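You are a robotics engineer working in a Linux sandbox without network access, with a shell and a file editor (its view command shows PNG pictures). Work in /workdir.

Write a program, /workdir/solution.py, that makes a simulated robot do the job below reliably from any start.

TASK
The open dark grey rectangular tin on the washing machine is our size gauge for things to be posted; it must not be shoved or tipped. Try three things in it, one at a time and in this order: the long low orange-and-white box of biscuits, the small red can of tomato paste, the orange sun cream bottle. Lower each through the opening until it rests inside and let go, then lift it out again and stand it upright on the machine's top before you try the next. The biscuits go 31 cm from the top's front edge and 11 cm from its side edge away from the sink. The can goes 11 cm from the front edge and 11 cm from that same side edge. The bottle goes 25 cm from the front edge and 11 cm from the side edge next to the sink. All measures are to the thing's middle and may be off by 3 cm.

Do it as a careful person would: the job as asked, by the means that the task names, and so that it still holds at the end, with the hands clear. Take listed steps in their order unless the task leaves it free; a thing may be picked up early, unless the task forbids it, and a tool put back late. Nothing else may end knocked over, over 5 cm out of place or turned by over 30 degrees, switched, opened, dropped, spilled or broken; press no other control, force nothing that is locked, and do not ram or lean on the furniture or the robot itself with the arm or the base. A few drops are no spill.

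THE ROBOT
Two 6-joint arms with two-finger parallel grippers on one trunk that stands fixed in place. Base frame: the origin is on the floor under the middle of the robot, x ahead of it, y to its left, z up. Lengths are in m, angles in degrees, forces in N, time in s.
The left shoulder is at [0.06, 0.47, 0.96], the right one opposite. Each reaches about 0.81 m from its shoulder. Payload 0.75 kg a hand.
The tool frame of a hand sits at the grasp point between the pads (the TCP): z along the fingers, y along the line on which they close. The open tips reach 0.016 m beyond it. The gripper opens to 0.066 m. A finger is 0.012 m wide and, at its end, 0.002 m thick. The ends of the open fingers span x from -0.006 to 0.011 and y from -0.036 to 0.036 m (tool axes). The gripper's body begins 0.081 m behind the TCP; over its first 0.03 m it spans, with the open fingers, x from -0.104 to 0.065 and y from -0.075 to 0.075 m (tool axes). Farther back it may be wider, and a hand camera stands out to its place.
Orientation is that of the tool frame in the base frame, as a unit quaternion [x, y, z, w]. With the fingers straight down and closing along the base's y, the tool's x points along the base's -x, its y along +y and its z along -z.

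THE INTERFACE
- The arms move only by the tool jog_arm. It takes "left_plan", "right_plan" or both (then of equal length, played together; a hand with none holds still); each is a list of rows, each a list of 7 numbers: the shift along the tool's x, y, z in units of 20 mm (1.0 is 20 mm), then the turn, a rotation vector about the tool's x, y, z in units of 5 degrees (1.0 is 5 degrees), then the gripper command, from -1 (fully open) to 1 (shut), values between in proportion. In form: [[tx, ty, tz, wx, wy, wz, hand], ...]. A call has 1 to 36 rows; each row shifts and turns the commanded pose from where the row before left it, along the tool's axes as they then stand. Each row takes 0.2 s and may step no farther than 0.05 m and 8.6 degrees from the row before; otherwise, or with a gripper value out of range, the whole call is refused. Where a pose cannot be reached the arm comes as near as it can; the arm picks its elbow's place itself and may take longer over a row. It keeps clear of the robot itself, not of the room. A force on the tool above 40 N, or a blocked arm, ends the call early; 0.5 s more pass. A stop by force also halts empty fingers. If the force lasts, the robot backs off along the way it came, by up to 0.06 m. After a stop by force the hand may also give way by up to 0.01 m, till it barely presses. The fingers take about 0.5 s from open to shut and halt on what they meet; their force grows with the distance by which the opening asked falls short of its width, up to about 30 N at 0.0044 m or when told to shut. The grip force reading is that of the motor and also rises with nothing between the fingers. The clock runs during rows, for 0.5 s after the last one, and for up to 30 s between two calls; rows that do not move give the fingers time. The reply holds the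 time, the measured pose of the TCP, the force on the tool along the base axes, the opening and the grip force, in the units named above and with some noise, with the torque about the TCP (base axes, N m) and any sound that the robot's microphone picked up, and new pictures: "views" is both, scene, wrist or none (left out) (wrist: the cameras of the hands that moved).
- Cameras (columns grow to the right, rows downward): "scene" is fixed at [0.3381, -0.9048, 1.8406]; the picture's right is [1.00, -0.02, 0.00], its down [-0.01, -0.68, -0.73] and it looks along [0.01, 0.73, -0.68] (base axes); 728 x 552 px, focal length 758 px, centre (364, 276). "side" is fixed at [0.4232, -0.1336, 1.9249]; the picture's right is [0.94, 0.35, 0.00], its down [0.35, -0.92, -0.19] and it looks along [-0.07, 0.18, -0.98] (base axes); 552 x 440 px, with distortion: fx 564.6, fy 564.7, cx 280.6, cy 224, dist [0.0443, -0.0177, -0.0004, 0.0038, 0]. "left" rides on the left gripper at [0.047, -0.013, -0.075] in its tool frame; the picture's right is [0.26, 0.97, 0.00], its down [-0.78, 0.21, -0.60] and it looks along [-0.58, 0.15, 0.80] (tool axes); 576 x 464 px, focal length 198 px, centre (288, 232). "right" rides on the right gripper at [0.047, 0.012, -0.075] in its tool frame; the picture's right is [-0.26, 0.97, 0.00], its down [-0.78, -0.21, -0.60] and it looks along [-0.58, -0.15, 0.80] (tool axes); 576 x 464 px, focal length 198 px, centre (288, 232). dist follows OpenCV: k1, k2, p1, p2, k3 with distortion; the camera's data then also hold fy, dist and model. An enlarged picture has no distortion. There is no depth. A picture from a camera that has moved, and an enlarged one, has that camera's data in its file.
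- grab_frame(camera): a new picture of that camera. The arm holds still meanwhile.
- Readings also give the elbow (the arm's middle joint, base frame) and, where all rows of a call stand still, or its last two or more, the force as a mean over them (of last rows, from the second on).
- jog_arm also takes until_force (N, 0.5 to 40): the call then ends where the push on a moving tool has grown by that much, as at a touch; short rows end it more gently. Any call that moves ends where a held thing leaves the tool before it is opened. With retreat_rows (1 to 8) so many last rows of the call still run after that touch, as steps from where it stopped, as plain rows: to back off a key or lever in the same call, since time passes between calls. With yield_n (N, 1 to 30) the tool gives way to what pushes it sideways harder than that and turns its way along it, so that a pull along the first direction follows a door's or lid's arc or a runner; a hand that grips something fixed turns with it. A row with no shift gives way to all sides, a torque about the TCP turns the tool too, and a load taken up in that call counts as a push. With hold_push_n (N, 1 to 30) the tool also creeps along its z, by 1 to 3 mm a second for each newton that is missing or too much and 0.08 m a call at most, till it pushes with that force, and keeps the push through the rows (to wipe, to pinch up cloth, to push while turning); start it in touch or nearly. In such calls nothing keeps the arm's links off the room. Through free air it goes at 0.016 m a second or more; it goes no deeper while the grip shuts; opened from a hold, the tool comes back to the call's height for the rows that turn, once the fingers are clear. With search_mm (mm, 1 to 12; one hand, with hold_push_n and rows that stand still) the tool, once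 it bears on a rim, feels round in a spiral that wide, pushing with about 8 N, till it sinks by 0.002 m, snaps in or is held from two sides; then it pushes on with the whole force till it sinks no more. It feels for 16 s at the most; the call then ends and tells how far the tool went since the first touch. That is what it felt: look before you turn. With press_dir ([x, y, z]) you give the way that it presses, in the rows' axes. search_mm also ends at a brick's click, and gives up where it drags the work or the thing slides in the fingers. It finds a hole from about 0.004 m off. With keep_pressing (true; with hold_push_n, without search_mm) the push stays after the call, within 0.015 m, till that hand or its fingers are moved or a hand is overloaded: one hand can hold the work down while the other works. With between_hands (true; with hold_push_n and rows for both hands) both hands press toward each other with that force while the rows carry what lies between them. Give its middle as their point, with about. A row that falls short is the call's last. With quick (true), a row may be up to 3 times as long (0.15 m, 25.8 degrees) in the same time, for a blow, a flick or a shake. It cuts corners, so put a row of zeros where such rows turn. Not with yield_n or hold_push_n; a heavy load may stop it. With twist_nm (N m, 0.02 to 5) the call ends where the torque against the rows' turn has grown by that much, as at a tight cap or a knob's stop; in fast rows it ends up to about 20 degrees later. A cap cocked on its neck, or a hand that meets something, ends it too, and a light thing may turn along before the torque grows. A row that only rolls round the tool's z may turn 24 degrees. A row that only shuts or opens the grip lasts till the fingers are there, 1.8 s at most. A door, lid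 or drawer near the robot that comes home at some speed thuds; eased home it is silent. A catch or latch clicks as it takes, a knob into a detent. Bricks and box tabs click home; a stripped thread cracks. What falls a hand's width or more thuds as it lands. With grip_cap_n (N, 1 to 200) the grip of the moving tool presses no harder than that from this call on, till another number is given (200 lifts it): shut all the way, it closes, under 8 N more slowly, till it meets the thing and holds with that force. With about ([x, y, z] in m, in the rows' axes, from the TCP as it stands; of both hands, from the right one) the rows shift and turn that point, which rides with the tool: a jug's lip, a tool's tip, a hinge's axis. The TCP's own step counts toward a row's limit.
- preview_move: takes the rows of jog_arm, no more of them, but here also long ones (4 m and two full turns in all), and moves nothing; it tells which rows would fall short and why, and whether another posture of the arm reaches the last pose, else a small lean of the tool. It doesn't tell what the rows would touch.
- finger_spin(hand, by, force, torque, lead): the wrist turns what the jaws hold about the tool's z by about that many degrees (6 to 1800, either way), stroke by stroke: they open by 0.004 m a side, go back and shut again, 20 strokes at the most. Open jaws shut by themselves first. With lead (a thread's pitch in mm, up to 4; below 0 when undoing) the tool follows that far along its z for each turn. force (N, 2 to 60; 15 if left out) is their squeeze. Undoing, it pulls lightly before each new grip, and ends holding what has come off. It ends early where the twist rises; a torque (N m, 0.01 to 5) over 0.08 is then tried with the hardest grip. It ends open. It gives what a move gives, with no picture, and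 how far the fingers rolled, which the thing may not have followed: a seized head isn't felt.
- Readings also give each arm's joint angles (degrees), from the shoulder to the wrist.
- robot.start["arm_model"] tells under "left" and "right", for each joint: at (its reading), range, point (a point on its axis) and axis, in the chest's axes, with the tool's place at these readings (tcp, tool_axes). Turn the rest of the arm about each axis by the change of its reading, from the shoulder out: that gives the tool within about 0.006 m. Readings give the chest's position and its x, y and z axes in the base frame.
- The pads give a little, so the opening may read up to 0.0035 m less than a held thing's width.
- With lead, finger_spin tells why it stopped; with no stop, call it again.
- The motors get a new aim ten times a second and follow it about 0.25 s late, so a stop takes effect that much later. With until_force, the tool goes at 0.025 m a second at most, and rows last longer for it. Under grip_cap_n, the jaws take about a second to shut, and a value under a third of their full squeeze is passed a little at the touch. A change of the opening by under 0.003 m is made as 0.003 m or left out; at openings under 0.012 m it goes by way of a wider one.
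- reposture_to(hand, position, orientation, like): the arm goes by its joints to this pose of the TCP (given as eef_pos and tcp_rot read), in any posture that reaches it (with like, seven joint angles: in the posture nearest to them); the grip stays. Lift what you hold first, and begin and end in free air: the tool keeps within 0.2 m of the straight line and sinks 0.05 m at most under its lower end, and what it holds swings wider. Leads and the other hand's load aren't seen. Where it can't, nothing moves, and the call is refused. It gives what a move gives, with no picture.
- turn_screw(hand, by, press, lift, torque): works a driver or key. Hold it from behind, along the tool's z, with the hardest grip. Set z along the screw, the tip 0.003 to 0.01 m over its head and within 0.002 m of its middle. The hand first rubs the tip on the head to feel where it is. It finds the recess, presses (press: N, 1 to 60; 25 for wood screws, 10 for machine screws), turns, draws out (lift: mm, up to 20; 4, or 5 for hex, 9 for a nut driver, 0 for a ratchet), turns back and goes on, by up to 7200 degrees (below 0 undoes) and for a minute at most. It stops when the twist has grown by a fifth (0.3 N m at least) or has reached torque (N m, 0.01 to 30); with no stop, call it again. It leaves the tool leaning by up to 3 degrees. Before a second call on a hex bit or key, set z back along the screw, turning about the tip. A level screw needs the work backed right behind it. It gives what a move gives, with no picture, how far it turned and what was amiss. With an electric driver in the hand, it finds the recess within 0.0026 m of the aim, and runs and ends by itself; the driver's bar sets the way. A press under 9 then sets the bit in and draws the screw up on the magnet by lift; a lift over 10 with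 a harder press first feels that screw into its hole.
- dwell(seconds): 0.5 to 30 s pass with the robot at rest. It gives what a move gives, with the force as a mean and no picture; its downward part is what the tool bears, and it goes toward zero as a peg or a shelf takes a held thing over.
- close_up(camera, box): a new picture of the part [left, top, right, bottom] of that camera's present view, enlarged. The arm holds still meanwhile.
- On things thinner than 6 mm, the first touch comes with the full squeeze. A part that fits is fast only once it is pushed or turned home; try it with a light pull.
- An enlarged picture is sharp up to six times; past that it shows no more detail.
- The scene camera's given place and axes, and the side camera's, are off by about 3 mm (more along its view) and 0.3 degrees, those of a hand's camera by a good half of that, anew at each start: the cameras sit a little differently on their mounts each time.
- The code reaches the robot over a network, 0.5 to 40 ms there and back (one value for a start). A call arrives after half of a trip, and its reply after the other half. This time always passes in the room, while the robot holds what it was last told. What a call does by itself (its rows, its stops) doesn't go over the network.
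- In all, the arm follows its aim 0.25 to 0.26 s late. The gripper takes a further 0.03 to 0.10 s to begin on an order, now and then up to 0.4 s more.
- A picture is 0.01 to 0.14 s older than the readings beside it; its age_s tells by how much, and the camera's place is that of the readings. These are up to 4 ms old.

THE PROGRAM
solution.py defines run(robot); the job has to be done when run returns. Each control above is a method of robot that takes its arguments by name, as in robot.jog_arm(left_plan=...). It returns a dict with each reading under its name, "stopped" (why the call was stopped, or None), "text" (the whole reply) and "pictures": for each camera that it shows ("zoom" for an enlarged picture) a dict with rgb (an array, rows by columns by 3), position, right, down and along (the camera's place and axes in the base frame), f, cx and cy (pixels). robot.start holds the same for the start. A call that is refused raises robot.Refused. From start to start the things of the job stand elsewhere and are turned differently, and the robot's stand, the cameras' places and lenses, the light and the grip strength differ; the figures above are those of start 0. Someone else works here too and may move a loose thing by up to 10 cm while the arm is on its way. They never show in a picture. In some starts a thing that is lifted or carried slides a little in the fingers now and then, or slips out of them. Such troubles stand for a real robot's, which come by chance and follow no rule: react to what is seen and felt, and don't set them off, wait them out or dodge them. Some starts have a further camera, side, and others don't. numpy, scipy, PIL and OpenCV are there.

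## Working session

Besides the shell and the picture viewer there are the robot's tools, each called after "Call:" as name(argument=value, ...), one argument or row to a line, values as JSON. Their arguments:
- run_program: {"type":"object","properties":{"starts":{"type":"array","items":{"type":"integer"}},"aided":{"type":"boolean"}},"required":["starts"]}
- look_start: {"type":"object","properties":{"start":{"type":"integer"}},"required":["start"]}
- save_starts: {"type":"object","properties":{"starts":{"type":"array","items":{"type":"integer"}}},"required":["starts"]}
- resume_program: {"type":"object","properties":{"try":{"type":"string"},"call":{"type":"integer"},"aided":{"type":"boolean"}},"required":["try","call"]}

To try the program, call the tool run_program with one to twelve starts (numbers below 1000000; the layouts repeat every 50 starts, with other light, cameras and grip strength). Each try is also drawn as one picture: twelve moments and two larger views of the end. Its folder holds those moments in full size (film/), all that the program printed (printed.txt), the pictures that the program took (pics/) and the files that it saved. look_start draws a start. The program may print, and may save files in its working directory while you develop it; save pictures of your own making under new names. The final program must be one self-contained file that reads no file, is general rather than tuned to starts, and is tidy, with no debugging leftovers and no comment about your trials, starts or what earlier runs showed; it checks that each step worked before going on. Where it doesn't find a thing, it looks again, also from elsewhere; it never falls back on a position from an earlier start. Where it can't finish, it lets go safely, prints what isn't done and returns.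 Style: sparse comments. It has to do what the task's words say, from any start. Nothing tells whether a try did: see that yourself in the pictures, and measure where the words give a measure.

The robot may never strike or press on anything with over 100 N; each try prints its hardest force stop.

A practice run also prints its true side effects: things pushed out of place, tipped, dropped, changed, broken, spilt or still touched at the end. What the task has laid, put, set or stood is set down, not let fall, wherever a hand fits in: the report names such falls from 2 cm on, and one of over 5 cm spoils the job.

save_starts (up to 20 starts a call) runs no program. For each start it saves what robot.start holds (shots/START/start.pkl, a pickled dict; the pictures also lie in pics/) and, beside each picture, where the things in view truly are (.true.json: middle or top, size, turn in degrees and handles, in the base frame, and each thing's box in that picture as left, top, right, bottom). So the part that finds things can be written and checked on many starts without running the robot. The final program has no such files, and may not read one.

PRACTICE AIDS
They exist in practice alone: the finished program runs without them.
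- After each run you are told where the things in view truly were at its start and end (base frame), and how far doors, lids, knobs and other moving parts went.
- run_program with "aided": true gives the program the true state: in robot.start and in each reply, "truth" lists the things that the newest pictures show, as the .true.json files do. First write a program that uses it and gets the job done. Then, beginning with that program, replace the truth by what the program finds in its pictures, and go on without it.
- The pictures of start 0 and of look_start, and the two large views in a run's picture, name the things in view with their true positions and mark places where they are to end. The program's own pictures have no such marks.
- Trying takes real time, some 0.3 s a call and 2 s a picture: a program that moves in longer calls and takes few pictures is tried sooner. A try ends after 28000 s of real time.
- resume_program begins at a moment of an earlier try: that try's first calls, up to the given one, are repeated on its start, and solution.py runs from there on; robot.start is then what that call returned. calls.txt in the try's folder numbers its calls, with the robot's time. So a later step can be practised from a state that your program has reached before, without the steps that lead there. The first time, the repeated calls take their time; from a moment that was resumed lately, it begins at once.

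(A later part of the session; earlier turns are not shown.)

```bash
cd /workdir && sed -n '/can halfway/,/slipped/p' runs/021_start27/log.txt | grep -v "clear " | sed 's/| top.*| can/| can/; s/| bot.*//' | cut -c1-190 | tail -16; echo; for s in 26 28 29 30; do echo == $s; grep "FALLEN\|slid\|truth\|PLAN.*\(shift\|laid\)" runs/021_start$s/log.txt | sed "s/, ('bottle.*'tin'/ tin/" | cut -c1-150 | head -$([ $s = 26 ] && echo 36 || echo 16); done
```

```text
    c201 t216.3 r n1 tcp [ 587.8 -171.3  891.1] lag [-0.   3.   4.6  0.6 -0.1 -0.1] str 0.586 w 66.0 gf 0 F 6 q 60.7 39.5 tau -2.8 1.0 P 6
    c202 t217.1 r n1 tcp [ 587.9 -172.1  883.4] lag [ 0.8  2.8  4.4  0.6 -0.3 -0.2] str 0.584 w 66.0 gf 0 F 9 q 60.8 40.7 tau -1.7 1.8 P 3
    c203 t217.8 r n1 tcp [ 587.2 -172.1  879.2] lag [ 0.8  2.9  4.3  0.8 -0.  -0.1] str 0.583 w 66.0 gf 0 F 9 q 60.9 41.3 tau -2.0 1.9 P 4
    c204 t218.5 r n1 tcp [ 587.4 -172.   878. ] lag [ 1.1  3.   5.2  0.9  0.1 -0.2] str 0.582 w 66.0 gf 0 F 8 q 60.9 41.5 tau -3.0 2.2 P 8
    c205 t219.2 r n1 tcp [ 587.1 -172.   875.9] lag [ 1.1  3.1  5.1  1.   0.1 -0.3] str 0.582 w 66.0 gf 0 F 7 q 61.0 41.7 tau -2.6 2.0 P 7
  crept to 0.3 (0.0) in 5, off [ 0.1  0.1  0.   0.2  0.1 -0.1]
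    c206 t221.3 r n7 tcp [ 587.4 -172.2  875.6] lag [ 1.4  2.9  4.8  1.  -0.4 -0.3] str 0.582 w 53.2 gf 33 F 12 q 61.0 42.0 tau -2.8 2.7 P 8
  creep from 0.0 to 25.0
    c207 t222.2 r n1 tcp [ 587.2 -172.5  877.5] lag [ -2.3  -1.  -25.4  -1.2   2.2  -0.1] str 0.584 w 53.2 gf 33 F 10 q 60.9 41.6 tau 5.3 -3.2 P -25
    c208 t223.0 r n1 tcp [ 587.7 -172.   898. ] lag [ -2.2  -0.9 -29.8  -1.3   2.5   0. ] str 0.586 w 53.2 gf 33 F 10 q 59.4 40.7 tau 5.7 -3.0 P -26
    c209 t223.7 r n1 tcp [ 588.  -172.1  904.4] lag [ -1.8  -0.9 -29.   -1.2   2.5  -0.1] str 0.587 w 53.2 gf 33 F 11 q 59.3 39.7 tau 6.2 -3.3 P -28
  crept to 28.8 (25.0) in 3, off [ 0.6  0.   0.  -0.1  0.3 -0.1]
LOOK 25 c213 t224.7 cpu 0.1 right [-0.2  0.4  0.1  0.   0.  -0.1] 7/0.88  G[al 1 lev 13 roll -2.1 pitch 56.5] | can* 7/0.89 e(7 6 2 tilt 1/0) 
   !! call 214 stopped in row 6 (right hand): the held thing left the tool; the commanded pose is now the measured one ['heard: thud']
    c214 t227.5 r n25 tcp [ 590.1 -171.3 1011.5] lag [0. 0. 0. 0. 0. 0.] str 0.599 w 0.0 gf 19 F 24 q 54.6 28.6 tau -1.5 -2.0 P -1
SAY c214 Starting afresh with the can: the can slipped out of the fingers.

== 26
FALLEN can in tin frame [-42.4 -23.9 -19. ] axis [-98.3 -18.6  -0. ] true tilt 90 cpu 9
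PLAN c394 t477 can shift left cost 8.6 pitch 101 level -10 lean 17
  slide [-16.8  30.7   0.6   7.6  15.4   1.6]
  slid, off [ 1.3 -0.5  0.7 -0.3 -0.2  0.1]
   truth [('can', [0.444, 0.054, 0.85], -161.0, 90) tin, [0.431, 0.085, 0.87], -85.0, 0)]
  slide [ 0.6  3.2 -0.7  0.1  0.4 79.8]
  slid, off [ 0.2  0.2 -5.2  0.   0.   0. ]
   truth [('can', [0.464, 0.069, 0.85], -171.0, 90) tin, [0.434, 0.085, 0.87], -84.0, 0)]
FALLEN can in tin frame [-19.5 -27.7 -19. ] axis [-99.9  -4.1  -0. ] true tilt 90 cpu 10
PLAN c459 t547 can shift left cost 11.1 pitch 92 level -5 lean 16
  slide [-21.   14.    0.5  -0.6  16.6   0.2]
  slid, off [-0.   0.4  6.4  0.1  0.1 -0.1]
   truth [('can', [0.441, 0.081, 0.85], -166.0, 90) tin, [0.434, 0.085, 0.87], -84.0, 0)]
  slide [ 2.1  2.3 -6.4  0.  -0.1 87.3]
  slid, off [ 0.4 -0.3  2.1 -0.1 -0.2  0.1]
   truth [('can', [0.434, 0.084, 0.85], -97.0, 90) tin, [0.434, 0.085, 0.87], -84.0, 0)]
FALLEN can in tin frame [  0.6   0.3 -19. ] axis [-17.  -98.5   0.1] true tilt 90 cpu 6
PLAN c522 t607 can laid left cost 10.4 roll 3 pitch 88 depth 31
FALLEN can in tin frame [225.2  -5.7 -22.6] axis [ 28.6 -95.8   0.2] true tilt 90 cpu 2
FALLEN can in tin frame [38.8 19.2 -2. ] axis [70.3 38.  60.2] true tilt 54 cpu 8
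PLAN c730 t816 can shift left cost 3.9 pitch -59 level 4 lean 10
  slide [ 12.6 -30.6 -13.6  -1.4  -9.8   0.4]
  slid, off [ 1.4 -0.2 -0.5 -0.2 -0.5 -0.1]
   truth [('can', [0.406, 0.127, 0.866], 29.0, 56) tin, [0.429, 0.091, 0.87], -85.0, 0)]
  slide [-0.5  2.3  0.5  0.1  0.7 55.7]
  slid, off [-0.2  0.2 -7.8  0.2  0.2 -0.1]
   truth [('can', [0.395, 0.124, 0.85], 5.0, 90) tin, [0.428, 0.092, 0.87], -85.0, 0)]
FALLEN can in tin frame [ 36.2  31.4 -19. ] axis [99.3 11.6  0.3] true tilt 90 cpu 9
PLAN c791 t882 can shift left cost 16.2 pitch -91 level -14 lean 17
  slide [ 22.7 -21.6   1.4   2.  -16.9   0.4]
  slid, off [-0.7  0.9  5.4  0.3  0.2 -0.1]
   truth [('can', [0.42, 0.105, 0.85], 12.0, 90) tin, [0.428, 0.092, 0.87], -85.0, 0)]
  slide [ 2.7  1.8 -5.5  0.2  0.  84.7]
  slid, off [ 0.8 -0.2  5.4 -0.2 -0.2  0.2]
   truth [('can', [0.417, 0.093, 0.85], 70.0, 90) tin, [0.428, 0.092, 0.87], -84.0, 0)]
FALLEN can in tin frame [  4.5  12.  -19. ] axis [43.2 90.2 -0.2] true tilt 90 cpu 8
== 28
FALLEN can in tin frame [ 38.6  28.  -19. ] axis [99.9  3.9  0. ] true tilt 90 cpu 7
PLAN c309 t350 can shift left cost 11.4 pitch -93 level -4 lean 16
  slide [ 38.2  -8.8   0.3  11.1 -11.6   0.6]
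  slid, off [ 0.3 -1.6  2.  -0.4 -0.1  0.2]
   truth [('can', [0.374, 0.114, 0.85], -124.0, 90) tin, [0.388, 0.111, 0.87], -41.0, 0)]
  slide [-0.6  5.  -2.   0.2  0.4 87.1]
  slid, off [ 1.   0.4  2.6 -0.1 -0.4 -0.3]
   truth [('can', [0.378, 0.09, 0.85], -47.0, 90) tin, [0.385, 0.103, 0.87], -37.0, 0)]
FALLEN can in tin frame [ -1.8  17.  -19. ] axis [13.7 99.1 -0. ] true tilt 90 cpu 6
PLAN c376 t418 can laid left cost 22.3 roll 3 pitch -92 depth 31
FALLEN can in tin frame [  66.9 -146.7  -23. ] axis [ 68.5 -72.8  -0. ] true tilt 90 cpu 2
FALLEN bottle in tin frame [ -1.3 -10.8 -23. ] axis [-97.   24.2  -0. ] true tilt 90 cpu 8
PLAN c976 t999 bottle shift left cost 5.2 pitch 84 level -6 lean 9
  slide [-3.3 -8.6 -2.8 -8.5  2.7 -0.5]
  slid, off [ 0.8 -0.7  4.6 -0.2 -0.5  0.2]
   truth [('can', [0.425, 0.255, 0.855], 83.0, 0) tin, [0.393, 0.096, 0.87], -36.0, 0)]
== 29
FALLEN can in tin frame [-35.5  -5.6 -19. ] axis [-99.6  -9.3   0. ] true tilt 90 cpu 9
PLAN c385 t461 can shift left cost 8.5 pitch 105 level -1 lean 15
  slide [-22.4  22.3  -0.6   5.1   8.7   0.1]
  slid, off [-0.1 -0.8  1.  -0.  -0.2  0.1]
   truth [('can', [0.473, 0.017, 0.85], -133.0, 90) tin, [0.459, 0.03, 0.87], -50.0, 0)]
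  slide [-0.   4.4 -1.3 -4.8  6.3 84.2]
  slid, off [ 0.7 -0.2  1.6 -0.2 -0.3 -0.2]
   truth [('can', [0.475, 0.031, 0.85], -57.0, 90) tin, [0.459, 0.03, 0.87], -50.0, 0)]
FALLEN can in tin frame [ -8.4 -13.6 -19. ] axis [ -9.1 -99.6  -0. ] true tilt 90 cpu 9
PLAN c451 t537 can laid left cost 19.8 roll 5 pitch -92 depth 37
FALLEN can in tin frame [172.5 -26.7 -23.1] axis [ 75.1 -66.   -0. ] true tilt 90 cpu 5
FALLEN can in tin frame [  0.   12.5 -19. ] axis [-65.2 -75.8   0. ] true tilt 90 cpu 8
PLAN c651 t761 can laid left cost 34.2 roll -2 pitch 94 depth 21
FALLEN can in tin frame [221.4 -47.1 -23.1] axis [-58.4  81.2   0. ] true tilt 90 cpu 5
== 30
FALLEN can in tin frame [ 37.8 -20.5 -18.9] axis [99.7 -7.6  0.2] true tilt 90 cpu 8
PLAN c305 t387 can shift left cost 14.0 pitch 106 level -13 lean 20
  slide [-11.1  13.1   0.8   5.2   1.2  -0.8]
  slid, off [-1.5  0.9 -2.6  0.2  0.4  0.1]
   truth [('can', [0.518, 0.001, 0.85], -111.0, 90) tin, [0.497, 0.018, 0.87], 165.0, 0)]
  slide [ -1.6  -2.4   2.3  18.4 -18.9 -81.8]
  slid, off [-0.6 -0.3  0.1 -0.1 -0.1 -0.2]
   truth [('can', [0.516, 0.0, 0.85], -171.0, 90) tin, [0.497, 0.018, 0.87], 165.0, 0)]
FALLEN can in tin frame [ 22.8 -12.8 -18.9] axis [ 35.7 -93.4   0.5] true tilt 90 cpu 9
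PLAN c371 t457 can shift left cost 11.3 pitch 99 level -15 lean 15
  slide [-5.3 -4.7  1.3 -2.5  2.8  0.4]
  slid, off [ 0.7 -0.6  0.5 -0.4 -0.3  0.1]
   truth [('can', [0.512, -0.004, 0.85], -173.0, 90) tin, [0.495, 0.016, 0.87], 165.0, 0)]
  slide [ -1.7   0.7  -0.7   5.3  -4.5 -21.5]
  slid, off [-1.  -2.4 -0.9 -0.1 -0.1 -0.1]
   truth [('can', [0.512, -0.005, 0.85], -177.0, 90) tin, [0.494, 0.015, 0.87], 164.0, 0)]
```

```bash
cd /workdir; cat mk.sh; wc -l src/*.py; cat src/a_head.py src/f_plan.py
```

```text
#!/bin/bash
cd /workdir; cat src/*.py tail.py > solution.py; python3 -m py_compile solution.py && echo ok
  107 src/a_head.py
   45 src/b2_kin.py
  108 src/b_shapes.py
  104 src/c_vision.py
  264 src/d_world.py
  127 src/e_find.py
  293 src/f_plan.py
  207 src/g_arm.py
  278 src/h_job.py
 1533 total
"""Try the biscuits, the can and the bottle in the gauge tin, then stand each at its place on the washing machine."""
import contextlib
import copy
import itertools

import cv2
import numpy as np
from scipy.spatial.transform import Rotation

TOP_Z, TOP_DEPTH, TOP_WIDTH = 0.82, 0.487, 0.58
TIN_HALF, TIN_HEIGHT, TIN_WALL, TIN_FLOOR = np.array([0.085, 0.06]), 0.1, 0.003, 0.004
HALF = {  # half sizes; every thing's frame is at its middle
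    "tin": np.r_[TIN_HALF, TIN_HEIGHT / 2],
    "biscuits": np.array([0.07, 0.025, 0.0375]),
    "can": np.array([0.027, 0.027, 0.035]),
    "bottle": np.array([0.023, 0.023, 0.075]),
    "cocoa": np.array([0.04, 0.02, 0.0575]),
}
GOALS = {  # in the order of the job; x and y from the middle of the top, whose side at +y is away from the sink
    "biscuits": (0.31 - TOP_DEPTH / 2, TOP_WIDTH / 2 - 0.11),
    "can": (0.11 - TOP_DEPTH / 2, TOP_WIDTH / 2 - 0.11),
    "bottle": (0.25 - TOP_DEPTH / 2, 0.11 - TOP_WIDTH / 2),
}
ROUND = ("can", "bottle")
HANDS = ("left", "right")
OPEN = 0.066
UP = np.array([0.0, 0.0, 1.0])
DEG = np.pi / 180


# ---------------------------------------------------------------- geometry

def turn(vectors):
    return Rotation.from_rotvec(np.reshape(vectors, (-1, 3))).as_matrix().reshape(np.shape(vectors) + (3,))


def turn_vector(matrix):
    return Rotation.from_matrix(matrix).as_rotvec()


def frame(position=(0, 0, 0), axes=np.eye(3)):
    position, axes = np.asarray(position, float), np.asarray(axes, float)
    out = np.zeros(np.broadcast_shapes(position.shape[:-1], axes.shape[:-2]) + (4, 4))
    out[..., :3, :3], out[..., :3, 3], out[..., 3, 3] = axes, position, 1
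    return out


def inverse(pose):
    axes = np.swapaxes(pose[..., :3, :3], -1, -2)
    return frame(-(axes @ pose[..., :3, 3:])[..., 0], axes)


def apply(pose, points):
    return points @ np.swapaxes(pose[..., :3, :3], -1, -2) + pose[..., None, :3, 3]


def carried(poses, point):
    return (poses[..., :3, :3] @ point[..., None])[..., 0] + poses[..., :3, 3]


def nudge(pose, change):
    return frame(pose[:3, 3] + change[:3], turn(change[3:]) @ pose[:3, :3])


def gap(goal, pose):
    """The shift and the turn, in base axes, that take pose to goal."""
    return np.r_[goal[:3, 3] - pose[:3, 3], turn_vector(goal[:3, :3] @ pose[:3, :3].T)]


def unit(vectors):
    return vectors / np.maximum(np.linalg.norm(vectors, axis=-1, keepdims=True), 1e-12)


def ramp(value, low, high):
    return np.clip((value - low) / (high - low), 0, 1)


def grid(*axes):
    return np.stack(np.meshgrid(*axes, indexing="ij"), -1).reshape(-1, len(axes))


def rectangle(half_x, half_y, z, radius=0.0):
    angles = np.linspace(0, np.pi / 2, 4) if radius else np.zeros(1)
    return [(sx * (half_x - radius) + radius * np.cos(a + k * np.pi / 2),
             sy * (half_y - radius) + radius * np.sin(a + k * np.pi / 2), z)
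            for k, (sx, sy) in enumerate(((1, 1), (-1, 1), (-1, -1), (1, -1))) for a in angles]


def circle(radius, z):
    return [(radius * np.cos(a), radius * np.sin(a), z) for a in np.arange(20) * np.pi / 10]


def read_pose(reply, hand):
    return frame(reply[hand + "_eef_pos"], Rotation.from_quat(reply[hand + "_tcp_rot"]).as_matrix())


def other_hand(hand):
    return HANDS[hand == HANDS[0]]


def headings(angles):
    return turn(np.asarray(angles, float)[..., None] * UP)


BALL = unit(grid((-1, 0, 1), (-1, 0, 1), (-1, 0, 1)).astype(float))


# ---------------------------------------------------------------- planning

REACH = 0.594  # from the shoulder to the wrist, with the hand just above the top
DOWN = np.diag([-1.0, 1, -1])
PAD = np.array([0.0025, 0, 0.01])  # where the fingers touch, in tool axes
TIP = np.array([0.0025, 0, 0.016])
PLAY = 0.008  # how much wider than a thing the fingers stand around it
RIM = TOP_Z + TIN_HEIGHT
GRIP_LEVELS = {"biscuits": (0.015, 0.0245), "can": (0.012, 0.022), "bottle": (0.008, 0.026)}  # above the middle
AWKWARD, HOPELESS = 35, 150  # the cost of a plan that is tight, and of one that would run into something
ANGLE_LIMITS = np.array([(-110, 13, 0, -110, 28, -130), (110, 120, 145, 110, 116, 130)]) * DEG


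def thickness(name):
    return 2 * HALF[name][1]


def padded(points, radius):
    return np.c_[points, np.full(len(points), radius)]


def hand_cloud(hand, width):
    """Points on the gripper, each with a radius."""
    parts = [padded(Solid(finger_rings(width, side)[[0, 1, 2, 4]], PLAIN, 0.008).points, 0) for side in (1, -1)]
    for low, high in (*HAND_BLOCKS, HAND_CAMERA[hand]):
        points = grid(*(np.linspace(a, b, 2 + int((b - a) / 0.028)) for a, b in zip(low, high)))
        parts.append(padded(points[((points == low) | (points == high)).any(1)], 0.006))
    return np.concatenate(parts)


def thing_cloud(name):
    x, y, z = HALF[name]
    return padded(np.concatenate([circle(x, level)[::2] if name in ROUND else rectangle(x, y, level)
                                  for level in np.linspace(-z, z, 5)]
                                 + ([] if name in ROUND else [grid(np.linspace(-x, x, 9), (-y, y), [-z])])), 0)


def clearance(world, poses, cloud, skip, inside=False):
    """For each pose of a cloud, its distance from the things; inside tells that it goes down into the tin."""
    points, radii = cloud[:, :3].astype(np.float32), cloud[:, 3].astype(np.float32)
    span = np.linalg.norm(points, axis=1).max() + 0.04
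    least = np.full(len(poses), 0.1)
    for name in set(world.things()) - {"top", skip}:
        local = (inverse(world.pose(name)) @ poses).astype(np.float32)
        near = distance_to(name, local[:, :3, 3]) < span
        local = apply(local[near], points)
        away = distance_to(name, local)
        if name == "tin" and np.any(inside):
            wall = (TIN_HALF - TIN_WALL - np.abs(local[..., :2])).min(-1)
            above = local[..., 2] - TIN_HEIGHT / 2
            within = np.hypot(np.maximum(wall, 0), np.maximum(above, 0)) + np.minimum(np.maximum(wall, above), 0)
            away = np.where(np.broadcast_to(inside, near.shape)[near, None], within, away)
        least[near] = np.minimum(least[near], (away - radii).min(1))
    return least


def room_clearance(world, poses, cloud):
    """The same for the machine's top, the wall behind it and the sink unit beside it."""
    x, y, z = np.moveaxis(apply(inverse(world.pose("top")) @ poses, cloud[:, :3]), -1, 0)
    sink = np.maximum(y + TOP_WIDTH / 2 + 0.02, np.minimum(z - 0.13, np.maximum(y + 0.42, -0.1 - x)))
    return (np.minimum.reduce([z, TOP_DEPTH / 2 + 0.05 - x, sink]) - cloud[:, 3]).min(1)


def crowding(distance):
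    return 24 * np.exp(-np.maximum(distance, -0.02) / 0.004) + 3 * np.exp(-distance / 0.015)


def leaned(link, tools, pivot, reach, least=0.0):
    """Tool poses leaned about a point in the hand to bring the wrist to a reach, and the angles of their lean."""
    centre = carried(tools, pivot)
    wrist, home = carried(tools, -link.hand * UP) - centre, link.shoulder - centre
    a, b = np.linalg.norm(wrist, axis=-1), np.linalg.norm(home, axis=-1)
    allowed = np.arccos(np.clip((a * a + b * b - reach ** 2) / (2 * a * b), -1, 1))
    lean = np.maximum(np.arccos(np.clip((wrist * home).sum(-1) / (a * b), -1, 1)) - allowed, least)
    return frame(centre, turn(unit(np.cross(wrist, home)) * lean[..., None])) @ frame(-centre) @ tools, lean


def raised(link, tools, pivot, heights):
    """Tool poses lifted straight up, leaning where they must to stay in reach."""
    tools = frame(np.asarray(heights)[..., None] * UP) @ tools
    return leaned(link, tools, pivot, REACH + 0.03 * np.minimum(tools[..., 2, 3] - 0.89, 0.18))


def foot(name, poses):
    """The point under the middle of a thing, level with its lowest part."""
    return poses[..., :3, 3] - half_height(name, poses[..., :3, :3])[..., None] * UP


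def strain(link, name, poses, grasps, tilt):
    """The cost, for the arm alone, of holding a thing at these poses and of lifting it from there."""
    tools, pivot = poses @ grasps, carried(inverse(poses @ grasps), foot(name, poses))
    cost = 0.5 * ramp(link.stretch(tools), 0.54, REACH) ** 2
    for height, easy in ((0, tilt), (0.125, 11)):
        lifted, lean = raised(link, tools, pivot, height)
        angles = link.angles(lifted)
        beyond = np.maximum(np.maximum(ANGLE_LIMITS[0] - angles, angles - ANGLE_LIMITS[1]), 0)
        cost += (lean / (easy * DEG)) ** 2 + ((beyond / (2 * DEG)) ** 2).sum(-1) + 0.1 * angles[:, 5] ** 2
    return cost


def tightness(world, hand, name, poses, grasps, inside):
    """The least clearance met in taking or leaving a thing at these poses."""
    link, tools = world.linkage(hand), poses @ grasps
    pivot = carried(inverse(tools), foot(name, poses))
    wide, shut = hand_cloud(hand, thickness(name) + PLAY), hand_cloud(hand, thickness(name))
    own = apply(grasps, wide[wide[:, 3] > 0, :3])
    least = [room_clearance(world, tools, wide), distance_to(name, own).min(1) - 0.004]
    for height, cloud in ((0, wide), (0.035, shut), (0.07, None), (0.1, None)):
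        lifted = raised(link, tools, pivot, height)[0]
        least.append(clearance(world, lifted @ inverse(grasps), thing_cloud(name), name, inside))
        if cloud is not None:
            least.append(clearance(world, lifted, cloud, name, inside))
    return np.minimum.reduce(least)


def evolve(cost, low, high, rounds=9):
    """The cheapest parameters found between the bounds. cost may skip rows that it knows to exceed a limit."""
    random = np.random.default_rng(0)
    pool, costs, limit = np.zeros((0, len(low))), np.zeros(0), 60
    fresh = random.uniform(low, high, (3000, len(low)))
    for step in range(rounds):
        pool, costs = np.r_[pool, fresh], np.r_[costs, cost(fresh, limit)]
        best = np.argsort(costs)[:60 - 5 * step]
        pool, costs, limit = pool[best], costs[best], costs[best[-1]]
        parents = pool[random.integers(len(pool), size=600)]
        change = random.normal(size=parents.shape) * (random.random(parents.shape) < 0.4)
        fresh = np.clip(parents + change * (high - low) * 0.25 * 0.72 ** step, low, high)
    return pool[0], costs[0]


class Target:
    """Where a thing may be put: stood in the "tin", at its "goal" or "halfway", or "laid" down on the top."""

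    def __init__(self, kind, name, next_hand=None):
        self.kind, self.name, self.next_hand = kind, name, next_hand
        self.centre = np.array(GOALS[name]) if kind == "goal" else np.zeros(2)
        margin = 0.03 + (HALF[name][2] + 0.04 if kind == "laid" else HALF[name][0])
        self.half = {"tin": TIN_HALF - HALF[name][:2], "goal": np.full(2, 0.018)}.get(
            kind, np.array([TOP_DEPTH, TOP_WIDTH]) / 2 - margin)

    def poses(self, world, spots):
        """Poses from rows of x, y and heading."""
        anchor, heading = world.pose("tin" if self.kind == "tin" else "top"), spots[..., 2]
        if self.kind == "tin" and self.name not in ROUND:
            heading = np.round(heading / np.pi) * np.pi
        places = carried(anchor, (self.centre + spots[..., :2]) @ np.eye(2, 3))
        tip = turn([0, np.pi / 2 * (self.kind == "laid"), 0])
        return resting(world, self.name, places, anchor[:3, :3] @ headings(heading) @ tip)

    def cost(self, world, spots, poses):
        if self.kind in ("tin", "goal"):
            return (np.linalg.norm(spots[:, :2], axis=1) / (0.008 if self.kind == "goal" else 0.03)) ** 2
        way = (poses[:, :3, 3] - world.links[self.next_hand].shoulder)[:, :2]
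        askew = 0 if self.name in ROUND else 3 * (unit(way) * poses[:, :2, 1]).sum(1) ** 2
        return (np.maximum(np.linalg.norm(way, axis=1) - 0.5, 0) / 0.06) ** 2 + askew


def grasp_poses(heading, roll, pitch, along, level):
    """Tool poses in a thing's axes; with no pitch the fingers point from its top to its bottom."""
    axes = Rotation.from_euler("ZXY", np.c_[heading, roll, -pitch]).as_matrix() @ DOWN
    return frame(np.c_[along, 0 * along, level] - axes @ PAD, axes)


class Move:
    """One hand taking a thing from where it is to a target: the grasp, the spot and what they cost."""

    def __init__(self, world, hand, target):
        self.hand, self.name, self.target = hand, target.name, target
        along, (lowest, highest) = 0 if self.name in ROUND else 0.03, GRIP_LEVELS[self.name]
        low = np.r_[-target.half, -np.pi, -np.pi, -10 * DEG, -10 * DEG, -along, lowest]
        high = np.r_[target.half, np.pi, np.pi, 10 * DEG, 62 * DEG, along, highest]
        if target.kind == "laid":
            high[4:] = 10 * DEG, 125 * DEG, 0, 0.015
            low = -high
        best, self.cost = evolve(lambda rows, limit: self.rate(world, rows, limit), low, high)
        self.best = best  # DEV
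        self.grasp, self.spot = self.grasps(best[None])[0][0], best[:3]

    def grasps(self, rows):
        """The grasps as they are taken, and as they are once the closing fingers have squared the thing up."""
        heading, roll, pitch, along, level = rows[:, 3:].T
        if self.name in ROUND:
            squared = np.pi * (pitch < -45 * DEG)
        else:
            heading = squared = np.round(heading / np.pi) * np.pi
        return grasp_poses(heading, roll, pitch, along, level), grasp_poses(squared, 0 * roll, pitch, along, level)

    def rate(self, world, rows, limit):
        roll, pitch, along, level = rows[:, 4:].T
        cost = (roll / (4 * DEG)) ** 2 + (along / 0.012) ** 2
        if self.target.kind == "laid":
            cost += (np.cos(pitch) / 0.3) ** 2 + (level / 0.008) ** 2
        else:
            cost += (pitch / (30 * DEG)) ** 2
            cost += (1 if self.name == "bottle" else 6) * ramp(level, *GRIP_LEVELS[self.name]) ** 2
        return self.rate_ends(world, rows[:, :3], *self.grasps(rows), cost, limit)

    def rate_ends(self, world, spots, taken, held, cost, limit):
        places, now = self.target.poses(world, spots), world.pose(self.name)
        ends = [(places, held, 3, self.target.kind == "tin")]
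        if taken is not None:
            ends.append((np.broadcast_to(now, places.shape), taken, 1, over_tin(world, now[:3, 3])))
        if self.target.kind == "laid":  # the slanting grasp by which it is to be stood up afterwards
            slant = grasp_poses(0, 0, 52 * DEG, 0, GRIP_LEVELS[self.name][0])
            ends.append((places, np.broadcast_to(slant, places.shape), 1, False))
        cost = cost + self.target.cost(world, spots, places)
        cost += sum(strain(world.linkage(self.hand), self.name, *end[:3]) for end in ends)
        hopeful = np.argsort(cost // 8, kind="stable")[:300]
        hopeful = hopeful[cost[hopeful] < limit]
        extra = np.full(len(cost), 1e4)
        extra[hopeful] = sum(crowding(tightness(world, self.hand, self.name, poses[hopeful], grasps[hopeful], inside))
                             for poses, grasps, _, inside in ends)
        return cost + extra

    def adapt(self, world, freedom):
        """Chooses the spot anew, within some freedom, for the way the thing lies in the hand."""
        self.grasp = inverse(world.pose(self.name)) @ world.pose(self.hand)
        high = np.r_[self.target.half, np.inf]
        self.spot, self.cost = evolve(lambda spots, limit: self.rate_ends(
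            world, spots, None, np.broadcast_to(self.grasp, (len(spots), 4, 4)), 0, limit),
            np.maximum(self.spot - freedom, -high), np.minimum(self.spot + freedom, high), 6)

    def place(self, world):
        return self.target.poses(world, self.spot)


class Shift:
    """Fingertips set astride a round thing that lies in the tin, to draw it to the middle and turn it for a grasp."""

    def __init__(self, world, hand, name):
        self.hand, self.name, self.width = hand, name, 0.78 * thickness(name)
        self.seat = np.sqrt(thickness(name) ** 2 - self.width ** 2) / 2  # from the thing's axis to the fingertips
        high = np.array([np.pi, 135 * DEG, 0.022])
        best, self.cost = evolve(lambda rows, limit: self.rate(world, rows), -high, high, 7)
        self.best = best  # DEV
        self.grasp = self.grasps(best[None])[0]

    def grasps(self, rows):
        heading, pitch, level = rows.T
        axes = Rotation.from_euler("ZY", np.c_[heading, -pitch]).as_matrix() @ DOWN
        seat = (self.seat + 0.006 * np.abs(np.cos(pitch)))[:, None] * unit(axes[..., 2] * (1, 1, 0))
        return frame(level[:, None] * UP - seat - axes @ TIP, axes)

    def stages(self, world, tools):
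        """Where the tool goes from these poses: to the tin's middle, and there round to where the fingers have room."""
        tin = world.pose("tin")
        closing = tools[..., :3, 1] @ tin[:3, :3]
        now = np.arctan2(-closing[..., 0], closing[..., 1])
        best = np.pi / 2 * (HALF[self.name][2] < TIN_HALF[1])
        axes = tin[:3, :3] @ headings([now, best + np.round((now - best) / np.pi) * np.pi]) @ DOWN
        tips = tin[:3, 3] + (TIN_FLOOR - TIN_HEIGHT / 2 + HALF[self.name][0] + self.seat) * UP
        return raised(world.linkage(self.hand), frame(tips - axes @ TIP, axes), TIP - 0.04 * UP, 0)[0]

    def rate(self, world, rows):
        grasps, link = self.grasps(rows), world.linkage(self.hand)
        tools, cloud = world.pose(self.name) @ grasps, hand_cloud(self.hand, self.width)
        cost = (rows[:, 2] / 0.012) ** 2 + (np.cos(rows[:, 1]) / 0.5) ** 2 + (np.arccos(-tools[:, 2, 2]) / 0.35) ** 2
        for poses in (tools, *self.stages(world, tools)):
            cost += strain(link, self.name, poses @ inverse(grasps), grasps, 2)
        return cost + crowding(np.minimum(*(clearance(world, frame(height * UP) @ tools, cloud, self.name, True)
                                            for height in (0, 0.02))))


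def cheapest(plans):
    return min(plans, key=lambda plan: plan.cost)


def plan_move(world, target, detour_cost):
    """The next move toward a target: straight there, or halfway for the other hand or another grasp."""
    name, best = target.name, cheapest(Move(world, hand, target) for hand in HANDS)
    total = best.cost
    for hand, next_hand in itertools.product(HANDS, HANDS):
        if total < detour_cost + 8 or (hand == next_hand and upright(world.pose(name))):
            continue
        first = Move(world, hand, Target("halfway", name, next_hand))
        if first.cost + detour_cost < total:
            later = world.copy()
            later.put(name, first.place(world), np.ones(6))
            both = first.cost + detour_cost + Move(later, next_hand, target).cost
            if both < total:
                best, total = first, both
    return best


def plan_step(world, target, detour_cost):
    """The next move or, for a round thing that lies too badly for one, what makes it lie better."""
    name, best = target.name, plan_move(world, target, detour_cost)
    if name in ROUND and not upright(world.pose(name)):
        if best.cost > AWKWARD:
            best = cheapest([best] + [Move(world, hand, Target("laid", name, hand)) for hand in HANDS])
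        if best.cost > AWKWARD and over_tin(world, world.pose(name)[:3, 3]):
            best = cheapest([best] + [Shift(world, hand, name) for hand in HANDS])
    return best
```

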